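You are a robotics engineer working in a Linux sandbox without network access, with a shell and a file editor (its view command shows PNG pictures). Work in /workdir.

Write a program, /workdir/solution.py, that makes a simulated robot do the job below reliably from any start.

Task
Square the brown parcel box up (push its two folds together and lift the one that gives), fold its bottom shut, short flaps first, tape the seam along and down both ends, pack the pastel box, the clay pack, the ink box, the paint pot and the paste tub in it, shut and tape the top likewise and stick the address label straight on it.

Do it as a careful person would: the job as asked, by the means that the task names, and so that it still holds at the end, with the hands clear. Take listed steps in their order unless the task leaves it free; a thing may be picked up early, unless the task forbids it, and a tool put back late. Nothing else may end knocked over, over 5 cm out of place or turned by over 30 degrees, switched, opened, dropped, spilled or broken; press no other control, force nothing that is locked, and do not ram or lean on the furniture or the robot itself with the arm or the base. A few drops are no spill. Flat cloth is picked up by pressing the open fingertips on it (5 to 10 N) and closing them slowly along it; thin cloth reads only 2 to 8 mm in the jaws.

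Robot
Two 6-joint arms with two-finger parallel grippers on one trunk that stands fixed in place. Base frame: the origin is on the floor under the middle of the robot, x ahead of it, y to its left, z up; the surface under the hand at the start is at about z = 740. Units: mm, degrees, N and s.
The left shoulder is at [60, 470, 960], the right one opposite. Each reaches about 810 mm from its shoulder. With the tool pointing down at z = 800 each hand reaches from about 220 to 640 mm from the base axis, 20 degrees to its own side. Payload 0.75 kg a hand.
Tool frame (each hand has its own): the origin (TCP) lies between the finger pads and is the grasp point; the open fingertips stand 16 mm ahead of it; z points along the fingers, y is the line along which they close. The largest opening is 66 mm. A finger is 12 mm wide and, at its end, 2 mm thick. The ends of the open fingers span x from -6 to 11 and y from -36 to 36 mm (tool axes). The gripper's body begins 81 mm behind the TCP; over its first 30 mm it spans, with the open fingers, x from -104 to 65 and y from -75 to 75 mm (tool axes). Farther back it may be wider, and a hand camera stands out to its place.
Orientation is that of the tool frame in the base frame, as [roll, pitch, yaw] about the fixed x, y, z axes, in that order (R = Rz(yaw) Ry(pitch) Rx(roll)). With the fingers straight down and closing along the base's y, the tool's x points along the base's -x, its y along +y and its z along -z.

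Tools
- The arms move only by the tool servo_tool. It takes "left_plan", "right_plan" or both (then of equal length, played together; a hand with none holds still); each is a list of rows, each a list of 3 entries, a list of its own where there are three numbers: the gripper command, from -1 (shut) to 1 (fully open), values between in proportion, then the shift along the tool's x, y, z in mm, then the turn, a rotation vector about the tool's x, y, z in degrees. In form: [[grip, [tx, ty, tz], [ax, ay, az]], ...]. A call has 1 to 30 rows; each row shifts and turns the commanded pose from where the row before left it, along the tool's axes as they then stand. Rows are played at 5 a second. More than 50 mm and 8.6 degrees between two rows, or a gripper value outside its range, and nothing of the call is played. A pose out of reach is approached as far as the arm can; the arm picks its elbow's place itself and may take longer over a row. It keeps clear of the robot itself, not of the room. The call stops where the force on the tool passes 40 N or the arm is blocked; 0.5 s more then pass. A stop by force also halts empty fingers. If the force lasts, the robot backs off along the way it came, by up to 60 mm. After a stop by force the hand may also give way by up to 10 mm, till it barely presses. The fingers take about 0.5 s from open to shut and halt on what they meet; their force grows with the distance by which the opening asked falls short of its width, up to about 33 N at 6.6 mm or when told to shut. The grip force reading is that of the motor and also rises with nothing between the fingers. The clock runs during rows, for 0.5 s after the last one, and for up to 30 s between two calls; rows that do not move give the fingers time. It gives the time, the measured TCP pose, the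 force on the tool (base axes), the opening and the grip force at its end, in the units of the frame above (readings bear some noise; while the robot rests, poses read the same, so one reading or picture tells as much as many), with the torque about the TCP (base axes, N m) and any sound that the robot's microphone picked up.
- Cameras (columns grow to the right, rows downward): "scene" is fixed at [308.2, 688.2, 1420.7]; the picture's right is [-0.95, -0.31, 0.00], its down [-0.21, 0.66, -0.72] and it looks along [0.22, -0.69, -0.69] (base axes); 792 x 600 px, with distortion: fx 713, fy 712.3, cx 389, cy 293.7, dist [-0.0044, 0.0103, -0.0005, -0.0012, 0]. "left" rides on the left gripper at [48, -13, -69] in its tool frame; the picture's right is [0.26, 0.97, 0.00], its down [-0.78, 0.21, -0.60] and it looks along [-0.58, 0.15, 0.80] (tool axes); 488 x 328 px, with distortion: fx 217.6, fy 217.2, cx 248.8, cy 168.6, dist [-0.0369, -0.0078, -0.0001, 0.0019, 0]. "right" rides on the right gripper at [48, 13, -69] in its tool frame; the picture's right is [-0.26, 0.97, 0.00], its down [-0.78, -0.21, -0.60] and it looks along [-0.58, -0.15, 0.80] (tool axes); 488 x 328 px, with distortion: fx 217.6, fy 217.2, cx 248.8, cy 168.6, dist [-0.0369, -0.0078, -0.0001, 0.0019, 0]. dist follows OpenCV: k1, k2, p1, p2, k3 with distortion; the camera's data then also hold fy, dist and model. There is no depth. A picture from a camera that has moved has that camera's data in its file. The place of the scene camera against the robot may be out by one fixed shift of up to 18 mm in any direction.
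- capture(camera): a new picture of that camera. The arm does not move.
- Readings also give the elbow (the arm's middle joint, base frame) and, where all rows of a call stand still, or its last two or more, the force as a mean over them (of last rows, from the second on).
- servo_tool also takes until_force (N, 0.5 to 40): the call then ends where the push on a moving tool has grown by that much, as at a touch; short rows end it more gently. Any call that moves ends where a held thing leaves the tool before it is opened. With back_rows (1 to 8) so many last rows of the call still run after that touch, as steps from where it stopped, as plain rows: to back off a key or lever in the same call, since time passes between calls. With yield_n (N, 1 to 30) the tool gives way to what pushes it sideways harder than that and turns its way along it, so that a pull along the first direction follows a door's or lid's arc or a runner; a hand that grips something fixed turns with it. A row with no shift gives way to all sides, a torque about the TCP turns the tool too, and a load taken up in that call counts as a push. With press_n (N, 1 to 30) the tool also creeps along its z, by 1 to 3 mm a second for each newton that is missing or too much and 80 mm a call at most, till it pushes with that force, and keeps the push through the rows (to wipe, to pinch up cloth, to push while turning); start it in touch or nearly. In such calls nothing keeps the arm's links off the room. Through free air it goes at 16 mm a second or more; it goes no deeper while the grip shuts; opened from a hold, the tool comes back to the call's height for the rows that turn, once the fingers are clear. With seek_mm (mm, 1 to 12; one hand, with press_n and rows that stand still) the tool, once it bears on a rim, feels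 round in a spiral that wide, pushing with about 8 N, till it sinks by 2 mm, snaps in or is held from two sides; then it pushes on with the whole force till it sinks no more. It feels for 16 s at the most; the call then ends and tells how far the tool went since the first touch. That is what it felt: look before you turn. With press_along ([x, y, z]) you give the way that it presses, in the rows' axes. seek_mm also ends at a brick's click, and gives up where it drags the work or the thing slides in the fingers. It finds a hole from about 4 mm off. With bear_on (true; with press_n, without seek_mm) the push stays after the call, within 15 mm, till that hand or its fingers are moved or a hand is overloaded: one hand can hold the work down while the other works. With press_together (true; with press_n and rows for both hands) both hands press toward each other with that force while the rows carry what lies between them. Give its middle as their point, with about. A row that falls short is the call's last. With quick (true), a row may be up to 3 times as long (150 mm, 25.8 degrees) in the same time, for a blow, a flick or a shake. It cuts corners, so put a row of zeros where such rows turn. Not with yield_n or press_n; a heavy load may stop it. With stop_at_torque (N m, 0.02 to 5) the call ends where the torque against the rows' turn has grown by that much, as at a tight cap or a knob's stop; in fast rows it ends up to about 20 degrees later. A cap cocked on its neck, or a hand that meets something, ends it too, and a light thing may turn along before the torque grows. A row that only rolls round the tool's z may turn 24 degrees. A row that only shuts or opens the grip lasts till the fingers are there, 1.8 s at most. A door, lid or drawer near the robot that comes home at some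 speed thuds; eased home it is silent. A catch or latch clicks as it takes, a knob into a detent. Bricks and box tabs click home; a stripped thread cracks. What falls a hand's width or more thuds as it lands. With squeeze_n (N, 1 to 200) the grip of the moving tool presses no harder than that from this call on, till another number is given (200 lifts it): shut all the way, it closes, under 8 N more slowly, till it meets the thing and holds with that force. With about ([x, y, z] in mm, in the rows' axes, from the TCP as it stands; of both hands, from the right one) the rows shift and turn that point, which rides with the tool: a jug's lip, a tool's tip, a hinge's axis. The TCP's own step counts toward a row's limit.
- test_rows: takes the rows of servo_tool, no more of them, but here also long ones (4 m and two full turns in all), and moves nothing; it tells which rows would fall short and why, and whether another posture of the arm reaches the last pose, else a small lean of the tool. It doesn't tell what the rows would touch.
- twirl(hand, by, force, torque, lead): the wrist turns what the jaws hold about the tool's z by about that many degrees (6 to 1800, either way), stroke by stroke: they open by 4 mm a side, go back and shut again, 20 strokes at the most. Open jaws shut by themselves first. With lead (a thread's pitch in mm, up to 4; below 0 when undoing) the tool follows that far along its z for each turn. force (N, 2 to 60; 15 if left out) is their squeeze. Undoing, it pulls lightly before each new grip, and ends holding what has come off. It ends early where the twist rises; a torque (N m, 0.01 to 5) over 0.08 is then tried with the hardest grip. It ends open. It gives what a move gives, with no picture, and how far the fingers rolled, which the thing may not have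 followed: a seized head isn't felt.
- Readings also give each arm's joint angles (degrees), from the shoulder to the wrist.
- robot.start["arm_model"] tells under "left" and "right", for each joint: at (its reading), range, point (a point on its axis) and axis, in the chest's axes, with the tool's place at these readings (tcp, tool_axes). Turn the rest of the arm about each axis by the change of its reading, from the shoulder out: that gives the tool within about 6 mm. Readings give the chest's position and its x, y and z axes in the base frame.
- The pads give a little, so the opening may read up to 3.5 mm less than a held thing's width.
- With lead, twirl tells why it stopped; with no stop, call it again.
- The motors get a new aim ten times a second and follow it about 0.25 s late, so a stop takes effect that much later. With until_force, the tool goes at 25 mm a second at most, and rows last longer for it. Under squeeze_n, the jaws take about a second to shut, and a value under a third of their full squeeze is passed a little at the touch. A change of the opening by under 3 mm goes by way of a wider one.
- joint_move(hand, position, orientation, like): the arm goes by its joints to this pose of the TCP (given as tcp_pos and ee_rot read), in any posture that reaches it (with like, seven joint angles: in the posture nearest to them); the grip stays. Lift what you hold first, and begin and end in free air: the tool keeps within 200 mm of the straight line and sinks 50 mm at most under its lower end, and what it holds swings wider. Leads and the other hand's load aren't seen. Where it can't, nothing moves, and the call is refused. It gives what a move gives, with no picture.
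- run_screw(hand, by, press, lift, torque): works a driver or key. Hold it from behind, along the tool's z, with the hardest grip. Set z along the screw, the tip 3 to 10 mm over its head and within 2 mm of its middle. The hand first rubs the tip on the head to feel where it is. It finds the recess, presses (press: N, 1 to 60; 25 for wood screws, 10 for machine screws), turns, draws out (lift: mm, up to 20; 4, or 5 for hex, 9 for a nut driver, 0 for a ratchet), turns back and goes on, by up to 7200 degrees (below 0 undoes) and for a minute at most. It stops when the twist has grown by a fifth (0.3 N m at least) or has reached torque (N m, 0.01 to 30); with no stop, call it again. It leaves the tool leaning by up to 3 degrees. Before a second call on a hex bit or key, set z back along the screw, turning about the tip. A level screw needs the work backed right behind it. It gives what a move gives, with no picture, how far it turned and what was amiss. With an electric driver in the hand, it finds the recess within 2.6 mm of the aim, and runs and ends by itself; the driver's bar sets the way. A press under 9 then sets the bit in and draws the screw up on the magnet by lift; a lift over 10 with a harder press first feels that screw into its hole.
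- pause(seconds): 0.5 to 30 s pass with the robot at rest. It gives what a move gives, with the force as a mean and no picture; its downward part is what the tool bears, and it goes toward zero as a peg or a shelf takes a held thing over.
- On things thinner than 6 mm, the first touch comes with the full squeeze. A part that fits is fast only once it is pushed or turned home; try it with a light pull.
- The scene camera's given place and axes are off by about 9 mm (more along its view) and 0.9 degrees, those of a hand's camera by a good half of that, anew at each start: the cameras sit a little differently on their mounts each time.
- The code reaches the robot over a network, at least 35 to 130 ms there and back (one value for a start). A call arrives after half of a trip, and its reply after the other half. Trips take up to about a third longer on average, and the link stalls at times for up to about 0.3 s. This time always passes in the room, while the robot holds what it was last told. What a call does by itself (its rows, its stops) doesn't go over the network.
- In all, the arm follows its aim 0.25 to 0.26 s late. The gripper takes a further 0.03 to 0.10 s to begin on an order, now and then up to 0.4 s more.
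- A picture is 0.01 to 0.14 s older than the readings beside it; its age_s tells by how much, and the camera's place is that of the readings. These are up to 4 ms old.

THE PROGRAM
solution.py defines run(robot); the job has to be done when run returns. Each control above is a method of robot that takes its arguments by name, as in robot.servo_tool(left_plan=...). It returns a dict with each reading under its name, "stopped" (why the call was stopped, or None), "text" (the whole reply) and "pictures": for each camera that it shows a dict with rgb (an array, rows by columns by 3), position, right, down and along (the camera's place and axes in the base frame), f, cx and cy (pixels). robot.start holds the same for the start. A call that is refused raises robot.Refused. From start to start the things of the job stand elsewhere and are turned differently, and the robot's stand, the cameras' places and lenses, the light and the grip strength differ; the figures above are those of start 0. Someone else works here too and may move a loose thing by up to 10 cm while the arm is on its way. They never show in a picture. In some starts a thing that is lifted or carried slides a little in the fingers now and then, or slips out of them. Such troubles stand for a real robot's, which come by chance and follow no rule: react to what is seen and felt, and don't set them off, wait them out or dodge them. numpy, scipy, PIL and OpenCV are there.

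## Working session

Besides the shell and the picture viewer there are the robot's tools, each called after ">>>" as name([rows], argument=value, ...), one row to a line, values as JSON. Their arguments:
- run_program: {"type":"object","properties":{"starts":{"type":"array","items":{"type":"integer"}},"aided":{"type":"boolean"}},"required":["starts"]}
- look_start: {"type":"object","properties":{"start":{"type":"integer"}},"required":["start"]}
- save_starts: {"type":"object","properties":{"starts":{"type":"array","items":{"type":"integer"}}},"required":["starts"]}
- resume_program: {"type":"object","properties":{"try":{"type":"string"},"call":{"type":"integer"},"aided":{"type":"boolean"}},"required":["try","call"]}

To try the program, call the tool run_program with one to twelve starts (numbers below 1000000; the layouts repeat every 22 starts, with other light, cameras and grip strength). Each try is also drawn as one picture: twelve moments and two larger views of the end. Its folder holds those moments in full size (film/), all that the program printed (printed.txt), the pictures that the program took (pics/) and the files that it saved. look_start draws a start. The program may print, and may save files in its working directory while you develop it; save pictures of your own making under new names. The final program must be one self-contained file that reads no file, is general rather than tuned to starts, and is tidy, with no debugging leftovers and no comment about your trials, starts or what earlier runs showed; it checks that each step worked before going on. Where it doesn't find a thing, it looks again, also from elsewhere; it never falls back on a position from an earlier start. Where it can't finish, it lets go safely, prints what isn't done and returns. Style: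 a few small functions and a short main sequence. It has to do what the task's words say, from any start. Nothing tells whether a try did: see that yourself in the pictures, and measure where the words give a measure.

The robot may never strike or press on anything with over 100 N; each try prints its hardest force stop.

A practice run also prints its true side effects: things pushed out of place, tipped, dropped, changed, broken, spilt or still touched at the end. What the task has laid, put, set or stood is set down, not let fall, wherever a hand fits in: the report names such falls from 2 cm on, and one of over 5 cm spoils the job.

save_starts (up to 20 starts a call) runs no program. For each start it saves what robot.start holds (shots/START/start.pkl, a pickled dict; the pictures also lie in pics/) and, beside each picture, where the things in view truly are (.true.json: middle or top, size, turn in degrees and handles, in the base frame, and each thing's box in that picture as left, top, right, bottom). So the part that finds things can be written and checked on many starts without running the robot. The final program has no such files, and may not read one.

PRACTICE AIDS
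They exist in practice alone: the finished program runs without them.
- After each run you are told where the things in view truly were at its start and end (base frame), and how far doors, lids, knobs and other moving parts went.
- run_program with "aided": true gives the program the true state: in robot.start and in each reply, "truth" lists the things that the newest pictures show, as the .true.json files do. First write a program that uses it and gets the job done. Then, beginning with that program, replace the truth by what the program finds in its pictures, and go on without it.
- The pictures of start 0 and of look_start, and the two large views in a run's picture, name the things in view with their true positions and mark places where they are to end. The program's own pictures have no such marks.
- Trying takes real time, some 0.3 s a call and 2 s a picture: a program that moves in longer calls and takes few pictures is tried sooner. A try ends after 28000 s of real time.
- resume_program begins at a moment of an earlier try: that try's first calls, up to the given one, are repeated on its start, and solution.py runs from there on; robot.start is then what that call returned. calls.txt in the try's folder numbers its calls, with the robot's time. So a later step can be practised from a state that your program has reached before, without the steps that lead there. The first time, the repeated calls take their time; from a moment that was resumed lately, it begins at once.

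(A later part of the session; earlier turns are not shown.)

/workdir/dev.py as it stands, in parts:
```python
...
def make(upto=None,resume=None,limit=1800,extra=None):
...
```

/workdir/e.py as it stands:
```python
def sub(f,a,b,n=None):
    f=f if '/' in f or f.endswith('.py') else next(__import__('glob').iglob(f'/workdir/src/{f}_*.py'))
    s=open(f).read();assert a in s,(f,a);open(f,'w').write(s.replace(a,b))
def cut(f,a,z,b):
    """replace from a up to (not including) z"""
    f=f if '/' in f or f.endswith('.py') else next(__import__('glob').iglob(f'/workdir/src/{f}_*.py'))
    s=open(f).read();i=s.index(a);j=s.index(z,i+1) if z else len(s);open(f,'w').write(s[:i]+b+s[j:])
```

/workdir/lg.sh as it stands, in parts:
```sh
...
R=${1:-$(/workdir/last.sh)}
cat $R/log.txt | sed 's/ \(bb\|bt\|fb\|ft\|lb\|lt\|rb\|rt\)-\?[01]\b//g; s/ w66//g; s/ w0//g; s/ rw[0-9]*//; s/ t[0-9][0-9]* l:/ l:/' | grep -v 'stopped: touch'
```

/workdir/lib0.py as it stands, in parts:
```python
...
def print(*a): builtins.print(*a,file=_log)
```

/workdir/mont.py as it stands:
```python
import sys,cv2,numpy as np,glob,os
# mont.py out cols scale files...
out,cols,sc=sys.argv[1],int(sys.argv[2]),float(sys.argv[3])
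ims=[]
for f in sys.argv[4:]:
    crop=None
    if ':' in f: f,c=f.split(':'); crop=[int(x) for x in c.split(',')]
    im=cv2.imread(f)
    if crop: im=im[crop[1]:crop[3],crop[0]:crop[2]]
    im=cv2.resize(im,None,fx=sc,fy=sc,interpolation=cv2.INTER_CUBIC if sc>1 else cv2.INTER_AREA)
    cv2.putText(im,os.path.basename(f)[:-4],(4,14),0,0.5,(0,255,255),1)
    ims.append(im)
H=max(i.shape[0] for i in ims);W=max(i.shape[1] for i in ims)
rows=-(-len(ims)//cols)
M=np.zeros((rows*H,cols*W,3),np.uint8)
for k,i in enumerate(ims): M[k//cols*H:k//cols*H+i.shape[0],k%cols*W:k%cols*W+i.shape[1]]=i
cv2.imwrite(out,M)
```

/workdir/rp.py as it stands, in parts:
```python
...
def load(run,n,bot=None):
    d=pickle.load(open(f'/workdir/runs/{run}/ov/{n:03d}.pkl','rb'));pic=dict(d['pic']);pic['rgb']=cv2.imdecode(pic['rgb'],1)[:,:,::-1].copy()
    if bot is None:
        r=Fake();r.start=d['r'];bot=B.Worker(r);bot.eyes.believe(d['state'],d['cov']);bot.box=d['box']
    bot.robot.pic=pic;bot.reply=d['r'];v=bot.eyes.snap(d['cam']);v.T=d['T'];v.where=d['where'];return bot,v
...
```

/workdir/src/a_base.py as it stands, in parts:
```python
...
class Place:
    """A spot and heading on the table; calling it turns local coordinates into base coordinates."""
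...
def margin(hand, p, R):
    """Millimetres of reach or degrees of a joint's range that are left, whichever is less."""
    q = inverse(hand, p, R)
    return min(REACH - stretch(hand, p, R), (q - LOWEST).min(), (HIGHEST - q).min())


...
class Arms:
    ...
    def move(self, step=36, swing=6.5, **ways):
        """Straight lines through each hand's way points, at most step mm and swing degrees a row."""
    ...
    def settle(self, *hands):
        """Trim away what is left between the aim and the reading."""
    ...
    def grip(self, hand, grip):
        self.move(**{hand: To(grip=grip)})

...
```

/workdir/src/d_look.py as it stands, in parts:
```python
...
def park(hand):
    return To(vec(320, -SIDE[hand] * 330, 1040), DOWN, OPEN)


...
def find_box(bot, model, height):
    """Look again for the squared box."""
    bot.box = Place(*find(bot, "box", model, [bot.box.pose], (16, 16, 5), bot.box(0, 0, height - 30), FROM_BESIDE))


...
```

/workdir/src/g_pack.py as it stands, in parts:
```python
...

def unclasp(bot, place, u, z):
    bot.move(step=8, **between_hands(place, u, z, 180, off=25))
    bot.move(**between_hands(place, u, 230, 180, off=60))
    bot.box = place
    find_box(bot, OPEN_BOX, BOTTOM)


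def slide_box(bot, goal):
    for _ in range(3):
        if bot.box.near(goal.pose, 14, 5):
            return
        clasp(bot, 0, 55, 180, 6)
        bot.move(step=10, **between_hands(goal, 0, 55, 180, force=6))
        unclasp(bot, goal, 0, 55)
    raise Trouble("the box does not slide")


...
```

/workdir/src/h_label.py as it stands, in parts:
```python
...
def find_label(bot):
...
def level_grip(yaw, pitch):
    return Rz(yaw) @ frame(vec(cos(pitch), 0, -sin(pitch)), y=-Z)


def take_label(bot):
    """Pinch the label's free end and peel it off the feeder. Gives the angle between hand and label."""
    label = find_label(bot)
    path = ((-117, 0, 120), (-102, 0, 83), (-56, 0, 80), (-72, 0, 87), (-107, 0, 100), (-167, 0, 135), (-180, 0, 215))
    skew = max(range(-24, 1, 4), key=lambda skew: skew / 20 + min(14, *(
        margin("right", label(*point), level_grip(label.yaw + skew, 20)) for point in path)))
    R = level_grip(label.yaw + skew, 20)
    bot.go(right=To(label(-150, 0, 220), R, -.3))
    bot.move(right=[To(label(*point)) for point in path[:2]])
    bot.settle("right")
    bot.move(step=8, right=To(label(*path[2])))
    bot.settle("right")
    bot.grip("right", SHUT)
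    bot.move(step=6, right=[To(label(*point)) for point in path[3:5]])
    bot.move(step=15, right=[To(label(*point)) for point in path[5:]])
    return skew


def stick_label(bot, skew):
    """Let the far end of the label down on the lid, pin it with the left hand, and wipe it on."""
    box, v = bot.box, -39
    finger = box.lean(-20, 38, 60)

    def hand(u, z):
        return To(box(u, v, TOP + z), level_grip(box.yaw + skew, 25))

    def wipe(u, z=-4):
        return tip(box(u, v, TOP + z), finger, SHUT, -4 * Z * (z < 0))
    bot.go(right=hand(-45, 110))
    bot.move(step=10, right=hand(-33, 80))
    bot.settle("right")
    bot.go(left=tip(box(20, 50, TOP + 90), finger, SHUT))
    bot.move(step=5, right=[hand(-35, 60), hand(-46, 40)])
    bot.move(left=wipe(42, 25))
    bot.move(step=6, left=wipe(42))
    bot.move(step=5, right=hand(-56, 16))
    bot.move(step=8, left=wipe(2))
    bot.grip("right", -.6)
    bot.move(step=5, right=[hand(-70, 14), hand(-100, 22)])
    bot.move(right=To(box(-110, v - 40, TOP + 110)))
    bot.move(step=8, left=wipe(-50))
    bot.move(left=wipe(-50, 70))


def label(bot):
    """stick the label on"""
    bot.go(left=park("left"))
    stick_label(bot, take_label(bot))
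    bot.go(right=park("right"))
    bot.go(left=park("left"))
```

```bash
cd /workdir; python - <<'E'
from e import *
cut('h','def take_label','def stick_label','''PEELING = ((-117, 0, 120), (-102, 0, 83), (-56, 0, 80), (-72, 0, 87), (-107, 0, 100), (-167, 0, 135), (-180, 0, 215))


def label_skew(label):
    """The angle between hand and label at which the wrist can follow the peeling."""
    return max(range(-32, 1, 4), key=lambda skew: skew / 20 + min(12, *(
        margin("right", label(*point), level_grip(label.yaw + skew, 20)) for point in PEELING)))


def take_label(bot, label, skew):
    """Pinch the label's free end and peel it off the feeder."""
    path = [To(label(*point)) for point in PEELING]
    bot.go(right=To(label(-150, 0, 220), level_grip(label.yaw + skew, 20), -.3))
    bot.move(right=path[:2])
    bot.settle("right")
    bot.move(step=8, right=path[2])
    bot.settle("right")
    bot.grip("right", SHUT)
    bot.move(step=6, right=path[3:5])
    bot.move(step=15, right=path[5:])


''')
cut('h','def label(bot)',None,'''def label(bot):
    """stick the label on"""
    bot.go(left=park("left"))
    label = find_label(bot)
    skew = label_skew(label)
    if skew < -12:
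        slide_box(bot, Place(415, -35, SHUTTING.yaw - skew), PARCEL, TOP)
        bot.go(left=park("left"))
        label = find_label(bot)
    take_label(bot, label, skew)
    stick_label(bot, skew)
    bot.go(left=park("left"), right=park("right"))
''')
sub('h',"    bot.move(left=wipe(-50, 70))\n","    bot.move(left=[wipe(-50, 40), To(box(-20, 110, TOP + 130))])\n")
sub('g',"def unclasp(bot, place, u, z):","def unclasp(bot, place, u, z, model=OPEN_BOX, height=BOTTOM):")
sub('g',"""    bot.box = place
    find_box(bot, OPEN_BOX, BOTTOM)""","""    bot.box = place
    find_box(bot, model, height)""")
sub('g',"def slide_box(bot, goal):","def slide_box(bot, goal, *looks):")
sub('g',"unclasp(bot, goal, 0, 55)","unclasp(bot, goal, 0, 55, *looks)")
E
timeout 500 python dry.py 20 8 1 | uniq
```

```text
-- 20
 WARN fold_long_flaps:24 {'left fast': (-1 4)}
 WARN stick_label:17 {'right J2': (0 5)}
 WARN stick_label:19 {'right J2': (0 0)}
 WARN stick_label:20 {'right J2': (-6 7)}
DONE 19s
sim s 714.3
-- 8
 WARN fold_long_flaps:24 {'left fast': (-1 4)}
DONE 21s
sim s 717.8
-- 1
 WARN fold_long_flaps:24 {'left fast': (-1 4)}
DONE 21s
sim s 691.8
```

```bash
cd /workdir; python - <<'E'
from e import *
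sub('h',"bot.move(right=To(box(-110, v - 40, TOP + 110)))","bot.move(right=To(box(-105, v - 45, TOP + 110), level_grip(box.yaw + skew, 50)))")
E
timeout 500 python dry.py 20 | uniq; cat > solution.py <<'E'
import sys;sys.path.insert(0,'/workdir')
import dev
run=dev.make(limit=1800)
E
```

```text
-- 20
 WARN fold_long_flaps:24 {'left fast': (-1 4)}
 WARN stick_label:17 {'right J2': (0 5)}
 WARN stick_label:19 {'right J2': (0 0)}
 WARN stick_label:20 {'right J2': (-6 7)}
DONE 20s
sim s 714.1
```

```bash
cd /workdir; python - <<'E'
import pickle
s=pickle.load(open('shots/20/start.pkl','rb'))
print([j['range'] for j in s['arm_model']['right']['joints']] if 'joints' in s['arm_model']['right'] else s['arm_model']['right'])
E
grep -n "" src/h_label.py | sed -n '/def stick_label/,+24p' | tail -8
```

```text
{'at': [56.4, 36.99, 0.0, 54.51, -0.02, 89.56, 56.13], 'range': [[-175.0, 175.0], [-104.0, 70.0], [0.0, 0.0], [2.0, 178.0], [-175.0, 175.0], [-105.0, 126.0], [-175.0, 175.0]], 'point': [[60.0, -470.0, -48.0], [60.0, -470.0, 0.0], [60.0, -470.0, 0.0], [186.2, -280.0, 203.8], [296.8, -113.5, 198.5], [352.2, -30.2, 195.9], [351.1, -31.9, 91.2]], 'axis': [[0.0, 0.0, 1.0], [-0.8329, 0.5534, 0.0], [0.0, 0.0, 0.0], [-0.8329, 0.5534, 0.0], [0.5532, 0.8327, -0.0263], [-0.8329, 0.5534, -0.0003], [-0.01, -0.0156, -0.9998]], 'slides': [False, False, False, False, False, False, False], 'tcp': [350.2, -33.4, -3.8], 'tool_axes': [[-0.9999, -0.004, 0.0093], [-0.0041, 0.9999, -0.0156], [-0.0092, -0.0156, -0.9998]]}
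57:    bot.move(step=5, right=hand(-56, 16))
58:    bot.move(step=8, left=wipe(2))
59:    bot.grip("right", -.6)
60:    bot.move(step=5, right=[hand(-70, 14), hand(-100, 22)])
61:    bot.move(right=To(box(-105, v - 45, TOP + 110), level_grip(box.yaw + skew, 50)))
62:    bot.move(step=8, left=wipe(-50))
63:    bot.move(left=[wipe(-50, 40), To(box(-20, 110, TOP + 130))])
64:
```

>>> run_program(starts=[0,9,12,7], aided=true)

```text
start 0: the program ran to its end; ended at 603 s after 306 calls; force stops 0; side effects: none; picture: runs/083_start0/film.png
truly, at the start (base frame, mm): brown parcel box middle [474.0, -17.0, 742.0], turned -87.0 degrees; pastel box middle [565.0, 349.0, 757.0], turned -66.0 degrees; brown parcel box inside top [435.0, -18.0, 823.0], turned -87.0 degrees; clay pack middle [474.0, 357.0, 760.0], turned -66.0 degrees; ink box middle [399.0, 329.0, 773.0], turned -66.0 degrees; paint pot middle [517.0, 261.0, 769.0], turned 24.0 degrees; paste tub middle [437.0, 242.0, 764.0], turned 24.0 degrees; address label middle [677.0, -245.0, 815.0], turned -107.0 degrees; brown parcel box front bottom flap middle [388.0, -21.0, 742.0], turned to 0.0 degrees (shut 90.0, open 0.0); brown parcel box left bottom flap middle [390.0, 10.0, 748.0], turned to 0.0 degrees (shut 90.0, open 0.0); goods tray middle [492.0, 316.0, 745.0], turned -66.0 degrees; brown parcel box back bottom flap middle [395.0, -180.0, 751.0], turned to 0.0 degrees (shut 90.0, open 0.0); brown parcel box left wall middle [473.0, 13.0, 748.0], turned to 2.0 degrees (shut 90.0, open 0.0); brown parcel box back wall middle [481.0, -176.0, 751.0], turned to 178.0 degrees (shut 90.0, open 0.0); brown parcel box left top flap middle [555.0, 17.0, 748.0], turned to 0.0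 degrees (shut 90.0, open 0.0); brown parcel box front top flap middle [560.0, -13.0, 742.0], turned to 0.0 degrees (shut 90.0, open 0.0)
truly, at the end (base frame, mm): brown parcel box middle [409.0, 101.0, 788.0], turned -26.0 degrees; clay pack middle [312.0, 28.0, 761.0], turned -158.0 degrees; ink box middle [347.0, -15.0, 771.0], turned -115.0 degrees; paste tub middle [440.0, 227.0, 764.0], turned 16.0 degrees; address label middle [677.0, -245.0, 815.0], turned -107.0 degrees; brown parcel box front top flap middle [408.0, 100.0, 874.0], turned to 1.3 degrees (shut 90.0, open 0.0); brown parcel box left top flap middle [273.0, 76.0, 870.0], turned to -0.1 degrees (shut 90.0, open 0.0); goods tray middle [492.0, 316.0, 745.0], turned -66.0 degrees; brown parcel box right top flap middle [474.0, -22.0, 870.0], turned to 0.5 degrees (shut 90.0, open 0.0); brown parcel box left wall middle [273.0, 76.0, 788.0], turned to 89.2 degrees (shut 90.0, open 0.0); brown parcel box back top flap middle [339.0, -47.0, 874.0], turned to -0.0 degrees (shut 90.0, open 0.0); brown parcel box left bottom flap middle [310.0, 59.0, 746.0], turned to 89.9 degrees (shut 90.0, open 0.0); brown parcel box right wall middle [474.0, -22.0, 788.0], turned to 89.2 degrees (shut 90.0, open 0.0); red tape gun middle [503.0, -415.0, 769.0], turned -6.0 degrees; brown parcel box back wall middle [339.0, -47.0, 787.0], turned to 90.8 degrees (shut 90.0, open 0.0)
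truly, parts that move: brown parcel box front bottom flap turns from 90 (shut) to 0 (open) degrees: 0 at the start, -4.3 to 90.3 on the way, 90.2 at the end; brown parcel box left bottom flap turns from 90 (shut) to 0 (open) degrees: 0 at the start, 0 to 117.5 on the way, 89.9 at the end; brown parcel box back bottom flap turns from 90 (shut) to 0 (open) degrees: 0 at the start, -10.3 to 90.3 on the way, 89.9 at the end; brown parcel box left wall turns from 90 (shut) to 0 (open) degrees: 2 at the start, 2 to 123.2 on the way, 89.2 at the end; brown parcel box back wall turns from 90 (shut) to 0 (open) degrees: 178 at the start, 56.8 to 178 on the way, 90.8 at the end; brown parcel box left top flap turns from 90 (shut) to 0 (open) degrees: 0 at the start, -0.1 to 0 on the way, -0.1 at the end; brown parcel box front top flap turns from 90 (shut) to 0 (open) degrees: 0 at the start, -1.1 to 5.2 on the way, 1.3 at the end; brown parcel box back top flap turns from 90 (shut) to 0 (open) degrees: 0 at the start, -3 to 2 on the way, -0 at the end
EXC pack Trouble('stopped in row 7 (left hand): the held thing left the tool; the commanded pose is now the measured one')

start 9: the program ran to its end; ended at 730 s after 361 calls; force stops 0; side effects: pc carton front top is still touched; picture: runs/083_start9/film.png
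truly, at the start (base frame, mm): brown parcel box middle [412.0, -66.0, 742.0], turned -73.0 degrees; pastel box middle [615.0, 277.0, 757.0], turned -116.0 degrees; brown parcel box inside top [374.0, -78.0, 823.0], turned -73.0 degrees; clay pack middle [563.0, 353.0, 760.0], turned -116.0 degrees; ink box middle [493.0, 392.0, 773.0], turned -116.0 degrees; paint pot middle [517.0, 258.0, 769.0], turned -26.0 degrees; paste tub middle [451.0, 306.0, 764.0], turned -26.0 degrees; address label middle [691.0, -213.0, 815.0], turned -101.0 degrees; brown parcel box left bottom flap middle [325.0, -62.0, 748.0], turned to 0.0 degrees (shut 90.0, open 0.0); brown parcel box front bottom flap middle [330.0, -92.0, 742.0], turned to 0.0 degrees (shut 90.0, open 0.0); goods tray middle [543.0, 312.0, 745.0], turned -116.0 degrees; brown parcel box left wall middle [403.0, -37.0, 748.0], turned to 2.0 degrees (shut 90.0, open 0.0); brown parcel box left top flap middle [482.0, -13.0, 748.0], turned to 0.0 degrees (shut 90.0, open 0.0); brown parcel box back bottom flap middle [377.0, -244.0, 751.0], turned to 0.0 degrees (shut 90.0, open 0.0); brown parcel box front top flap middle [495.0, -40.0, 742.0], turned to 0.0 degrees (shut 90.0, open 0.0); brown parcel box back wall middle [460.0, -219.0, 751.0], turned to 178.0 degrees (shut 90.0, open 0.0)
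truly, at the end (base frame, mm): brown parcel box middle [455.0, 35.0, 787.0], turned -35.0 degrees; pastel box middle [442.0, -76.0, 758.0], turned 91.0 degrees; brown parcel box inside top [409.0, -32.0, 748.0], turned -35.0 degrees; clay pack middle [353.0, -24.0, 761.0], turned -165.0 degrees; ink box middle [379.0, -72.0, 781.0], turned 145.0 degrees; paint pot middle [407.0, 35.0, 770.0], turned -62.0 degrees; paste tub middle [436.0, 6.0, 766.0], turned 40.0 degrees; address label middle [691.0, -213.0, 815.0], turned -101.0 degrees; brown parcel box left top flap middle [351.0, 8.0, 831.0], turned to 87.8 degrees (shut 90.0, open 0.0); brown parcel box front top flap middle [436.0, 7.0, 855.0], turned to 56.8 degrees (shut 90.0, open 0.0); brown parcel box back top flap middle [363.0, -101.0, 874.0], turned to -1.3 degrees (shut 90.0, open 0.0); brown parcel box right top flap middle [468.0, -73.0, 831.0], turned to 87.5 degrees (shut 90.0, open 0.0); brown parcel box left wall middle [317.0, 31.0, 787.0], turned to 89.7 degrees (shut 90.0, open 0.0); brown parcel box back wall middle [363.0, -100.0, 787.0], turned to 90.3 degrees (shut 90.0, open 0.0); brown parcel box left bottom flap middle [351.0, 8.0, 745.0], turned to 89.7 degrees (shut 90.0, open 0.0); brown parcel box back bottom flap middle [386.0, -67.0, 742.0], turned to 90.0 degrees (shut 90.0, open 0.0)
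truly, parts that move: brown parcel box left bottom flap turns from 90 (shut) to 0 (open) degrees: 0 at the start, 0 to 121.8 on the way, 89.7 at the end; brown parcel box front bottom flap turns from 90 (shut) to 0 (open) degrees: 0 at the start, -4.5 to 90.3 on the way, 90 at the end; brown parcel box left wall turns from 90 (shut) to 0 (open) degrees: 2 at the start, 2 to 121.7 on the way, 89.7 at the end; brown parcel box left top flap turns from 90 (shut) to 0 (open) degrees: 0 at the start, 0 to 112.1 on the way, 87.8 at the end; brown parcel box back bottom flap turns from 90 (shut) to 0 (open) degrees: 0 at the start, -8.8 to 90.3 on the way, 90 at the end; brown parcel box front top flap turns from 90 (shut) to 0 (open) degrees: 0 at the start, -0.9 to 59.4 on the way, 56.8 at the end; brown parcel box back wall turns from 90 (shut) to 0 (open) degrees: 178 at the start, 58.3 to 178 on the way, 90.3 at the end; brown parcel box right bottom flap turns from 90 (shut) to 0 (open) degrees: -0 at the start, -1.1 to 113.2 on the way, 89.7 at the end
EXC fold_top Trouble('stopped in row 5 (right hand): the arm was blocked; the commanded pose is now the measured one')

start 12: the program ran to its end; ended at 376 s after 195 calls; force stops 1, the hardest at 40 N; side effects: pc gun is still touched; picture: runs/083_start12/film.png
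truly, at the start (base frame, mm): pastel box middle [510.0, 388.0, 757.0], turned 9.0 degrees; brown parcel box inside top [460.0, -77.0, 823.0], turned -86.0 degrees; clay pack middle [477.0, 302.0, 760.0], turned 9.0 degrees; ink box middle [484.0, 222.0, 773.0], turned 9.0 degrees; paint pot middle [581.0, 318.0, 769.0], turned 99.0 degrees; paste tub middle [578.0, 236.0, 764.0], turned 99.0 degrees; address label middle [682.0, -255.0, 815.0], turned -83.0 degrees; brown parcel box left bottom flap middle [416.0, -50.0, 748.0], turned to 0.0 degrees (shut 90.0, open 0.0); brown parcel box front bottom flap middle [414.0, -81.0, 742.0], turned to 0.0 degrees (shut 90.0, open 0.0); brown parcel box back bottom flap middle [425.0, -240.0, 751.0], turned to 0.0 degrees (shut 90.0, open 0.0); brown parcel box left wall middle [498.0, -45.0, 748.0], turned to 2.0 degrees (shut 90.0, open 0.0); brown parcel box back wall middle [511.0, -234.0, 751.0], turned to 178.0 degrees (shut 90.0, open 0.0); brown parcel box left top flap middle [580.0, -39.0, 748.0], turned to 0.0 degrees (shut 90.0, open 0.0); brown parcel box front top flap middle [586.0, -68.0, 742.0], turned to 0.0 degrees (shut 90.0, open 0.0)
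truly, at the end (base frame, mm): brown parcel box middle [481.0, 25.0, 866.0], turned 149.0 degrees; pastel box middle [510.0, 388.0, 757.0], turned 9.0 degrees; brown parcel box inside top [439.0, -45.0, 906.0], turned 149.0 degrees; clay pack middle [477.0, 302.0, 760.0], turned 9.0 degrees; ink box middle [484.0, 222.0, 773.0], turned 9.0 degrees; paint pot middle [581.0, 318.0, 769.0], turned 99.0 degrees; paste tub middle [578.0, 236.0, 764.0], turned 99.0 degrees; address label middle [682.0, -255.0, 815.0], turned -83.0 degrees; brown parcel box front bottom flap middle [460.0, -10.0, 912.0], turned to 90.3 degrees (shut 90.0, open 0.0); brown parcel box right bottom flap middle [378.0, -8.0, 908.0], turned to 90.0 degrees (shut 90.0, open 0.0); red tape gun middle [263.0, 75.0, 944.0], turned -54.0 degrees; brown parcel box back bottom flap middle [418.0, -80.0, 912.0], turned to 90.0 degrees (shut 90.0, open 0.0); brown parcel box right wall middle [343.0, 13.0, 866.0], turned to 90.0 degrees (shut 90.0, open 0.0); brown parcel box left bottom flap middle [500.0, -82.0, 908.0], turned to 90.0 degrees (shut 90.0, open 0.0); brown parcel box back wall middle [397.0, -115.0, 866.0], turned to 90.0 degrees (shut 90.0, open 0.0); brown parcel box left wall middle [535.0, -103.0, 866.0], turned to 90.0 degrees (shut 90.0, open 0.0)
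truly, parts that move: brown parcel box left bottom flap turns from 90 (shut) to 0 (open) degrees: 0 at the start, 0 to 122.6 on the way, 90 at the end; brown parcel box front bottom flap turns from 90 (shut) to 0 (open) degrees: 0 at the start, -4.2 to 90.3 on the way, 90.3 at the end; brown parcel box back bottom flap turns from 90 (shut) to 0 (open) degrees: 0 at the start, -10.7 to 90.3 on the way, 90 at the end; brown parcel box left wall turns from 90 (shut) to 0 (open) degrees: 2 at the start, 2 to 123.1 on the way, 90 at the end; brown parcel box back wall turns from 90 (shut) to 0 (open) degrees: 178 at the start, 56.9 to 178 on the way, 90 at the end; brown parcel box left top flap turns from 90 (shut) to 0 (open) degrees: 0 at the start, 0 to 0 on the way, 0 at the end; brown parcel box front top flap turns from 90 (shut) to 0 (open) degrees: 0 at the start, -2 to 3.7 on the way, 0.6 at the end; brown parcel box back top flap turns from 90 (shut) to 0 (open) degrees: 0 at the start, -5.4 to 2.4 on the way, 1.3 at the end
EXC tape_bottom Trouble('stopped in row 4 (right hand): the force on the tool passed its limit at 40 N (the readings are from after the

start 7: the program ran to its end; ended at 298 s after 140 calls; force stops 1, the hardest at 40 N; side effects: pc carton back bottom is still touched; pc carton front bottom is still touched; pc gun is still touched; picture: runs/083_start7/film.png
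truly, at the start (base frame, mm): brown parcel box middle [480.0, -32.0, 742.0], turned -86.0 degrees; pastel box middle [655.0, 228.0, 757.0], turned -121.0 degrees; brown parcel box inside top [440.0, -35.0, 823.0], turned -86.0 degrees; clay pack middle [610.0, 309.0, 760.0], turned -121.0 degrees; ink box middle [544.0, 354.0, 773.0], turned -121.0 degrees; paint pot middle [555.0, 219.0, 769.0], turned -31.0 degrees; paste tub middle [495.0, 273.0, 764.0], turned -31.0 degrees; address label middle [721.0, -197.0, 815.0], turned -86.0 degrees; goods tray middle [587.0, 270.0, 745.0], turned -121.0 degrees; brown parcel box left bottom flap middle [395.0, -8.0, 748.0], turned to 0.0 degrees (shut 90.0, open 0.0); brown parcel box front bottom flap middle [393.0, -39.0, 742.0], turned to 0.0 degrees (shut 90.0, open 0.0); brown parcel box back bottom flap middle [405.0, -198.0, 751.0], turned to 0.0 degrees (shut 90.0, open 0.0); brown parcel box left wall middle [477.0, -2.0, 748.0], turned to 2.0 degrees (shut 90.0, open 0.0); brown parcel box right bottom flap middle [412.0, -228.0, 745.0], turned to -0.0 degrees (shut 90.0, open 0.0); brown parcel box back wall middle [492.0, -192.0, 751.0], turned to 178.0 degrees (shut 90.0, open 0.0); brown parcel box left top flap middle [560.0, 4.0, 748.0], turned to 0.0 degrees (shut 90.0, open 0.0)
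truly, at the end (base frame, mm): brown parcel box middle [478.0, 19.0, 866.0], turned 146.0 degrees; pastel box middle [655.0, 228.0, 757.0], turned -121.0 degrees; brown parcel box inside top [433.0, -49.0, 906.0], turned 146.0 degrees; clay pack middle [610.0, 309.0, 760.0], turned -121.0 degrees; ink box middle [544.0, 354.0, 773.0], turned -121.0 degrees; paint pot middle [555.0, 219.0, 769.0], turned -31.0 degrees; paste tub middle [495.0, 273.0, 764.0], turned -31.0 degrees; address label middle [721.0, -197.0, 815.0], turned -86.0 degrees; brown parcel box right bottom flap middle [373.0, -9.0, 908.0], turned to 89.7 degrees (shut 90.0, open 0.0); brown parcel box back bottom flap middle [408.0, -82.0, 912.0], turned to 89.8 degrees (shut 90.0, open 0.0); brown parcel box front bottom flap middle [455.0, -15.0, 912.0], turned to 89.9 degrees (shut 90.0, open 0.0); red tape gun middle [576.0, -373.0, 915.0], turned -1.0 degrees; brown parcel box back wall middle [385.0, -116.0, 866.0], turned to 90.7 degrees (shut 90.0, open 0.0); brown parcel box left bottom flap middle [491.0, -88.0, 908.0], turned to 89.7 degrees (shut 90.0, open 0.0); brown parcel box left wall middle [524.0, -111.0, 866.0], turned to 89.3 degrees (shut 90.0, open 0.0); brown parcel box back top flap middle [386.0, -114.0, 780.0], turned to 2.3 degrees (shut 90.0, open 0.0)
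truly, parts that move: brown parcel box left bottom flap turns from 90 (shut) to 0 (open) degrees: 0 at the start, 0 to 120.1 on the way, 89.7 at the end; brown parcel box front bottom flap turns from 90 (shut) to 0 (open) degrees: 0 at the start, -4.5 to 90.3 on the way, 89.9 at the end; brown parcel box back bottom flap turns from 90 (shut) to 0 (open) degrees: 0 at the start, -9.7 to 90.3 on the way, 89.8 at the end; brown parcel box left wall turns from 90 (shut) to 0 (open) degrees: 2 at the start, 2 to 123.7 on the way, 89.3 at the end; brown parcel box right bottom flap turns from 90 (shut) to 0 (open) degrees: -0 at the start, -1.5 to 115.3 on the way, 89.7 at the end; brown parcel box back wall turns from 90 (shut) to 0 (open) degrees: 178 at the start, 56.3 to 178 on the way, 90.7 at the end; brown parcel box left top flap turns from 90 (shut) to 0 (open) degrees: 0 at the start, 0 to 0 on the way, 0 at the end; brown parcel box right wall turns from 90 (shut) to 0 (open) degrees: 2 at the start, 2 to 123.7 on the way, 89.3 at the end
EXC tape_bottom Trouble('stopped in row 4 (right hand): the force on the tool passed its limit at 40 N (the readings are from after the
```

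```bash
cd /workdir; grep -h "^==" runs/083_start9/log.txt | tr '\n' ';'; echo; for s in 7 12; do echo "--- $s"; sed -n '/== tape_bottom/,$p' runs/083_start$s/log.txt | sed 's/| box/|/; s/ [a-z][a-z]-\?[0-9]\+//g' | cut -c1-150 | (if [ $s = 12 ]; then grep -v "take_gun\|look:"; else cat; fi); done
```

```text
== survey #0 real 0;== make_room #20 real 31;== open_box #34 real 53;== open_box2 #57 real 83;== stand #85 real 133;== square #100 real 156;== fold_bottom #117 real 178;== tape_bottom #139 real 216;== turn_over #217 real 338;== pack #232 real 365;== to_shutting #330 real 513;== fold_top #346 real 542;
--- 7
== tape_bottom #126 real 197
 fit model #127 left ok q0.71 n46 s20 x[430.5 -44.7 -33.7] err[-2.1 2.5 0.3] 0.1s
#128 look:2 t282 r:[525 -368 960] e[0 1 -2] F[0 -1 1] w66 |[479 20 866] y146 t90
 fit GUN #130 right ok q0.71 n35 s18 x[556. -373.1 0.6] err[-3. -2.1 0.6] 0.3s
#131 take_gun:5 t285 r:[490 -390 919] e[1 1 -1] F[-4 0 1] w66 |[479 20 866] y146 t90
#132 take_gun:6 t286 r:[494 -389 860] e[0 2 1] F[-4 -1 0] w66 |[479 20 866] y146 t90
#133 take_gun:7 t287 r:[494 -390 859] e[0 1 0] F[-3 0 0] w66 |[479 19 866] y146 t90
 fit GUN #134 right ok q0.69 n31 s15 x[555.8 -372.9 0.4] err[-3.2 -1.9 0.4] 0.1s
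#135 take_gun:13 t290 r:[512 -386 749] e[1 4 1] F[-4 0 2] w66 |[479 19 866] y146 t90
#136 take_gun:14 t292 r:[511 -389 747] e[0 1 -1] F[6 1 -3] w66 |[478 19 866] y146 t90
#137 take_gun:15 t292 r:[511 -389 747] e[0 1 -1] F[7 2 0] w22 |[478 19 866] y146 t90
#138 take_gun:22 t297 r:[588 -389 930] e[-2 1 -6] F[-7 -1 -4] w22 |[478 19 866] y146 t90
 TEXT clock: 298.0 / left_tcp_pos: [392.4 -24.5 933.8] / left_ee_rot: [-174.2 25.4 147.6] / left_contact_force: [-1.2 1.0 4.7] / left_wrist_torque: [0
#139 take_gun:23 t298 r:[523 -392 905] e[0 0 0] F[-5 -2 -4] w22 |[478 19 866] y146 t90
EXC Trouble('stopped in row 4 (right hand): the force on the tool passed its limit at 40 N (the readings are from after the stop); the commanded pose 
--- 12
== tape_bottom #127 real 194
 fit model #128 left ok q0.78 n51 s26 x[426.8 -42.9 -37.7] err[3.9 1.4 -0.7] 0.1s
 fit GUN #131 right ok q0.70 n35 s18 x[457.8 -426. 16.4] err[-1.2 0. 0.4] 0.3s
 fit GUN #136 right ok q0.65 n39 s17 x[457.7 -425.8 15.9] err[-1.3 0.2 -0.1] 0.1s
#143 tape_seam:4 t308 r:[589 -203 1175] e[0 -1 0] F[-8 -2 -9] w22 |[472 20 866] y143 t90
#144 tape_seam:6 t309 r:[576 -126 1131] e[1 2 -3] F[11 7 0] w22 |[472 20 866] y143 t90
 fit orange #145 left ok q0.50 n26 s8 x[47.5 -10.4 -0.7] err[-15.5 35. 36.3] 0.1s
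#146 tape_seam:6 t310 r:[577 -130 1121] e[3 0 -4] F[10 5 0] w22 |[472 20 866] y143 t90
 fit orange #147 left ok q0.52 n26 s8 x[47.4 -11.4 -1.3] err[-15.5 33.9 35.7] 0.1s
#148 up_the_far_end:2 t312 r:[590 -142 1051] e[2 0 0] F[-3 0 -4] w22 |[472 20 866] y143 t90
#149 up_the_far_end:3 t313 r:[580 -134 1046] e[4 -1 -4] F[10 4 -3] w22 |[472 20 866] y143 t90
#150 up_the_far_end:4 t314 r:[575 -133 1046] e[10 -9 -5] F[11 2 -4] w22 l:[394 -25 919] e[2 0 11] F[1 -3 19] w50 |[472 20 866] y143 t90
 #151 heard: rip
#151 up_the_far_end:7 t316 r:[571 -128 1057] e[-5 7 3] F[-2 -6 -5] w23 |[472 20 866] y143 t90
#152 up_the_far_end:7 t318 r:[566 -128 1049] e[4 -3 1] F[12 0 -4] w23 |[472 20 866] y143 t90
#153 up_the_far_end:7 t319 r:[563 -126 1057] e[4 -4 -2] F[6 -3 -8] w23 |[472 20 866] y143 t90
 #154 heard: rip
#154 up_the_far_end:7 t320 r:[562 -125 1075] e[2 -3 3] F[-2 -7 -8] w23 |[472 20 866] y143 t90
#155 up_the_far_end:10 t321 r:[553 -119 1077] e[12 -12 -3] F[12 3 -2] w23 |[472 20 866] y143 t90
#156 up_the_far_end:10 t322 r:[553 -120 1080] e[12 -13 -4] F[1 -2 -8] w23 |[472 20 866] y143 t90
#157 up_the_far_end:10 t323 r:[553 -120 1087] e[11 -13 -2] F[-1 -4 -8] w23 |[472 20 866] y143 t90
#158 up_the_far_end:10 t324 r:[553 -120 1090] e[11 -13 -2] F[-2 -5 -7] w23 |[472 20 866] y143 t90
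#159 up_the_far_end:10 t324 r:[553 -119 1095] e[11 -13 -1] F[-5 -6 -7] w23 |[472 20 866] y143 t90
#160 up_the_far_end:10 t325 r:[553 -119 1100] e[11 -13 -1] F[-4 -4 -7] w23 |[472 20 866] y143 t90
 #161 heard: rip
#161 up_the_far_end:10 t326 r:[549 -114 1107] e[7 -8 3] F[-4 -5 -7] w23 |[472 20 866] y143 t90
#162 up_the_far_end:10 t327 r:[548 -114 1110] e[6 -7 2] F[-6 -4 -5] w23 |[472 20 866] y143 t90
#163 up_the_far_end:10 t327 r:[542 -106 1112] e[0 0 0] F[-7 -4 -8] w22 |[472 20 866] y143 t90
 #164 heard: rip
#164 up_the_far_end:14 t329 r:[542 -106 1108] e[0 0 10] F[8 5 4] w22 l:[394 -24 919] e[2 1 11] F[3 -6 20] w49 |[472 20 866] y143 t90
#165 along_the_seam:5 t330 r:[544 -105 1107] e[1 -4 -1] F[-5 -3 2] w22 |[472 20 866] y143 t90
#166 along_the_seam:5 t331 r:[532 -97 1110] e[6 -11 1] F[7 3 7] w22 |[472 21 866] y143 t90
 #167 heard: rip
#167 along_the_seam:5 t333 r:[508 -76 1112] e[6 -9 1] F[6 3 8] w22 |[472 21 866] y143 t90
 #168 heard: rip
#168 along_the_seam:5 t334 r:[490 -63 1112] e[5 -9 0] F[6 4 6] w22 |[472 21 866] y143 t90
#169 along_the_seam:7 t339 l:[435 16 957] e[1 1 2] F[-2 1 0] w34 |[469 25 866] y142 t90
#170 along_the_seam:8 t341 l:[437 20 926] e[4 6 18] F[-6 7 33] w34 |[467 23 866] y142 t90
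 #171 heard: rip
#171 along_the_seam:10 t343 r:[447 -28 1113] e[1 -5 0] F[3 2 2] w22 |[466 21 866] y142 t90
 #172 heard: rip
#172 along_the_seam:10 t345 r:[425 -14 1113] e[2 -7 0] F[0 -2 -1] w22 |[466 21 866] y142 t90
 #173 heard: rip
#173 along_the_seam:10 t346 r:[404 7 1113] e[4 -5 0] F[-1 -5 1] w22 |[466 21 866] y142 t90
 #174 heard: rip
#174 along_the_seam:10 t348 r:[380 24 1113] e[4 -6 0] F[-2 -5 0] w22 |[466 21 866] y142 t90
#175 along_the_seam:13 t349 r:[361 41 1118] e[2 -2 5] F[-3 -7 -8] w22 |[466 21 866] y142 t90
#176 along_the_seam:13 t350 r:[355 46 1118] e[3 -1 5] F[-2 -7 -7] w22 |[466 21 866] y142 t90
#177 along_the_seam:13 t351 r:[349 51 1118] e[3 -2 5] F[-3 -7 -8] w22 |[466 21 866] y142 t90
#178 along_the_seam:13 t352 r:[343 55 1118] e[3 -2 5] F[-3 -8 -8] w22 |[466 21 866] y142 t90
#179 along_the_seam:13 t352 r:[336 60 1118] e[3 -2 5] F[-3 -7 -8] w22 |[466 21 866] y142 t90
#180 along_the_seam:13 t353 r:[331 66 1118] e[4 -1 5] F[-2 -7 -8] w22 |[466 21 866] y142 t90
#181 along_the_seam:13 t354 r:[325 71 1120] e[4 -1 6] F[-2 -7 -8] w22 |[466 20 866] y142 t90
#182 along_the_seam:13 t355 r:[318 76 1119] e[4 -1 6] F[-2 -8 -8] w22 |[466 20 866] y142 t90
 WARN down_the_near_end:3 {'right reach': (0 29)}
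#183 down_the_near_end:3 t362 r:[225 143 1067] e[2 0 9] F[1 2 -2] w22 |[466 20 866] y142 t90
 WARN down_the_near_end:3 {'right reach': (-3 0)}
#184 down_the_near_end:3 t363 r:[222 145 1061] e[3 0 5] F[0 2 -3] w22 |[466 20 866] y142 t90
 WARN down_the_near_end:5 {'right reach': (-3 0)}
#185 down_the_near_end:5 t364 r:[214 150 1045] e[2 -1 16] F[1 0 -2] w22 |[466 20 866] y142 t90
 WARN down_the_near_end:5 {'right reach': (0 0)}
#186 down_the_near_end:5 t365 r:[208 145 1031] e[2 0 12] F[-1 12 -4] w22 |[466 20 866] y142 t90
#187 down_the_near_end:6 t366 r:[221 137 1024] e[1 2 8] F[-1 14 -4] w22 l:[435 17 926] e[2 3 18] F[-1 2 35] w34 |[466 20 866] y142 t90
#188 down_the_near_end:8 t368 r:[227 132 1031] e[5 -1 14] F[-3 16 -4] w23 |[466 20 866] y142 t90
 #189 heard: rip
#189 down_the_near_end:8 t369 r:[232 127 1028] e[1 2 16] F[-5 16 -4] w23 |[466 19 866] y142 t90
 #190 heard: rip
#190 down_the_near_end:8 t370 r:[235 124 1013] e[0 3 15] F[-6 16 -4] w24 |[466 19 866] y142 t90
#191 down_the_near_end:8 t372 r:[236 123 1004] e[-3 5 16] F[-5 15 -5] w24 |[466 19 866] y142 t90
 #192 heard: snap
#192 down_the_near_end:11 t373 r:[246 113 1015] e[-3 4 14] F[-4 14 -5] w24 |[466 19 866] y142 t90
#193 down_the_near_end:15 t374 r:[245 129 1034] e[3 1 13] F[0 -10 -6] w24 l:[434 16 926] e[2 3 18] F[-7 5 31] w33 |[466 19 866] y142 t90
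 TEXT clock: 375.8 / left_tcp_pos: [440.5 30.4 932.8] / left_ee_rot: [162.1 31.6 30.2] / left_contact_force: [-1.9 2.4 0.9] / left_wrist_torque: [0.12
#194 down_the_near_end:16 t376 r:[256 122 967] e[0 0 0] F[-2 -5 -6] w24 l:[437 20 928] e[0 0 0] F[-2 2 1] w34 |[481 25 866] y149 t90
EXC Trouble('stopped in row 4 (right hand): the force on the tool passed its limit at 40 N (the readings are from after the stop); the commanded pose 
```

```bash
cd /workdir; ls runs/083_start7/pics | tail -3; ls runs/083_start12/ov/*.jpg | tail -5; python mont.py v/a.png 3 0.8 $(ls runs/083_start7/pics/*scene.png | tail -1) $(ls runs/083_start12/pics/*scene.png | tail -1) $(ls runs/083_start9/pics/*scene.png | tail -1) runs/083_start12/ov/{128_model,145_orange,147_orange}.jpg; grep TEXT runs/083_start7/log.txt | cut -c1-50; tail -3 runs/083_start7/calls.txt | cut -c1-300
```

```text
164_right.png
171_scene.json
171_scene.png
runs/083_start12/ov/128_model.jpg
runs/083_start12/ov/131_GUN.jpg
runs/083_start12/ov/136_GUN.jpg
runs/083_start12/ov/145_orange.jpg
runs/083_start12/ov/147_orange.jpg
 TEXT clock: 298.0 / left_tcp_pos: [392.4 -24.5 93
138 296.6 s servo_tool
139 298.0 s servo_tool
140 298.2 s capture
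```

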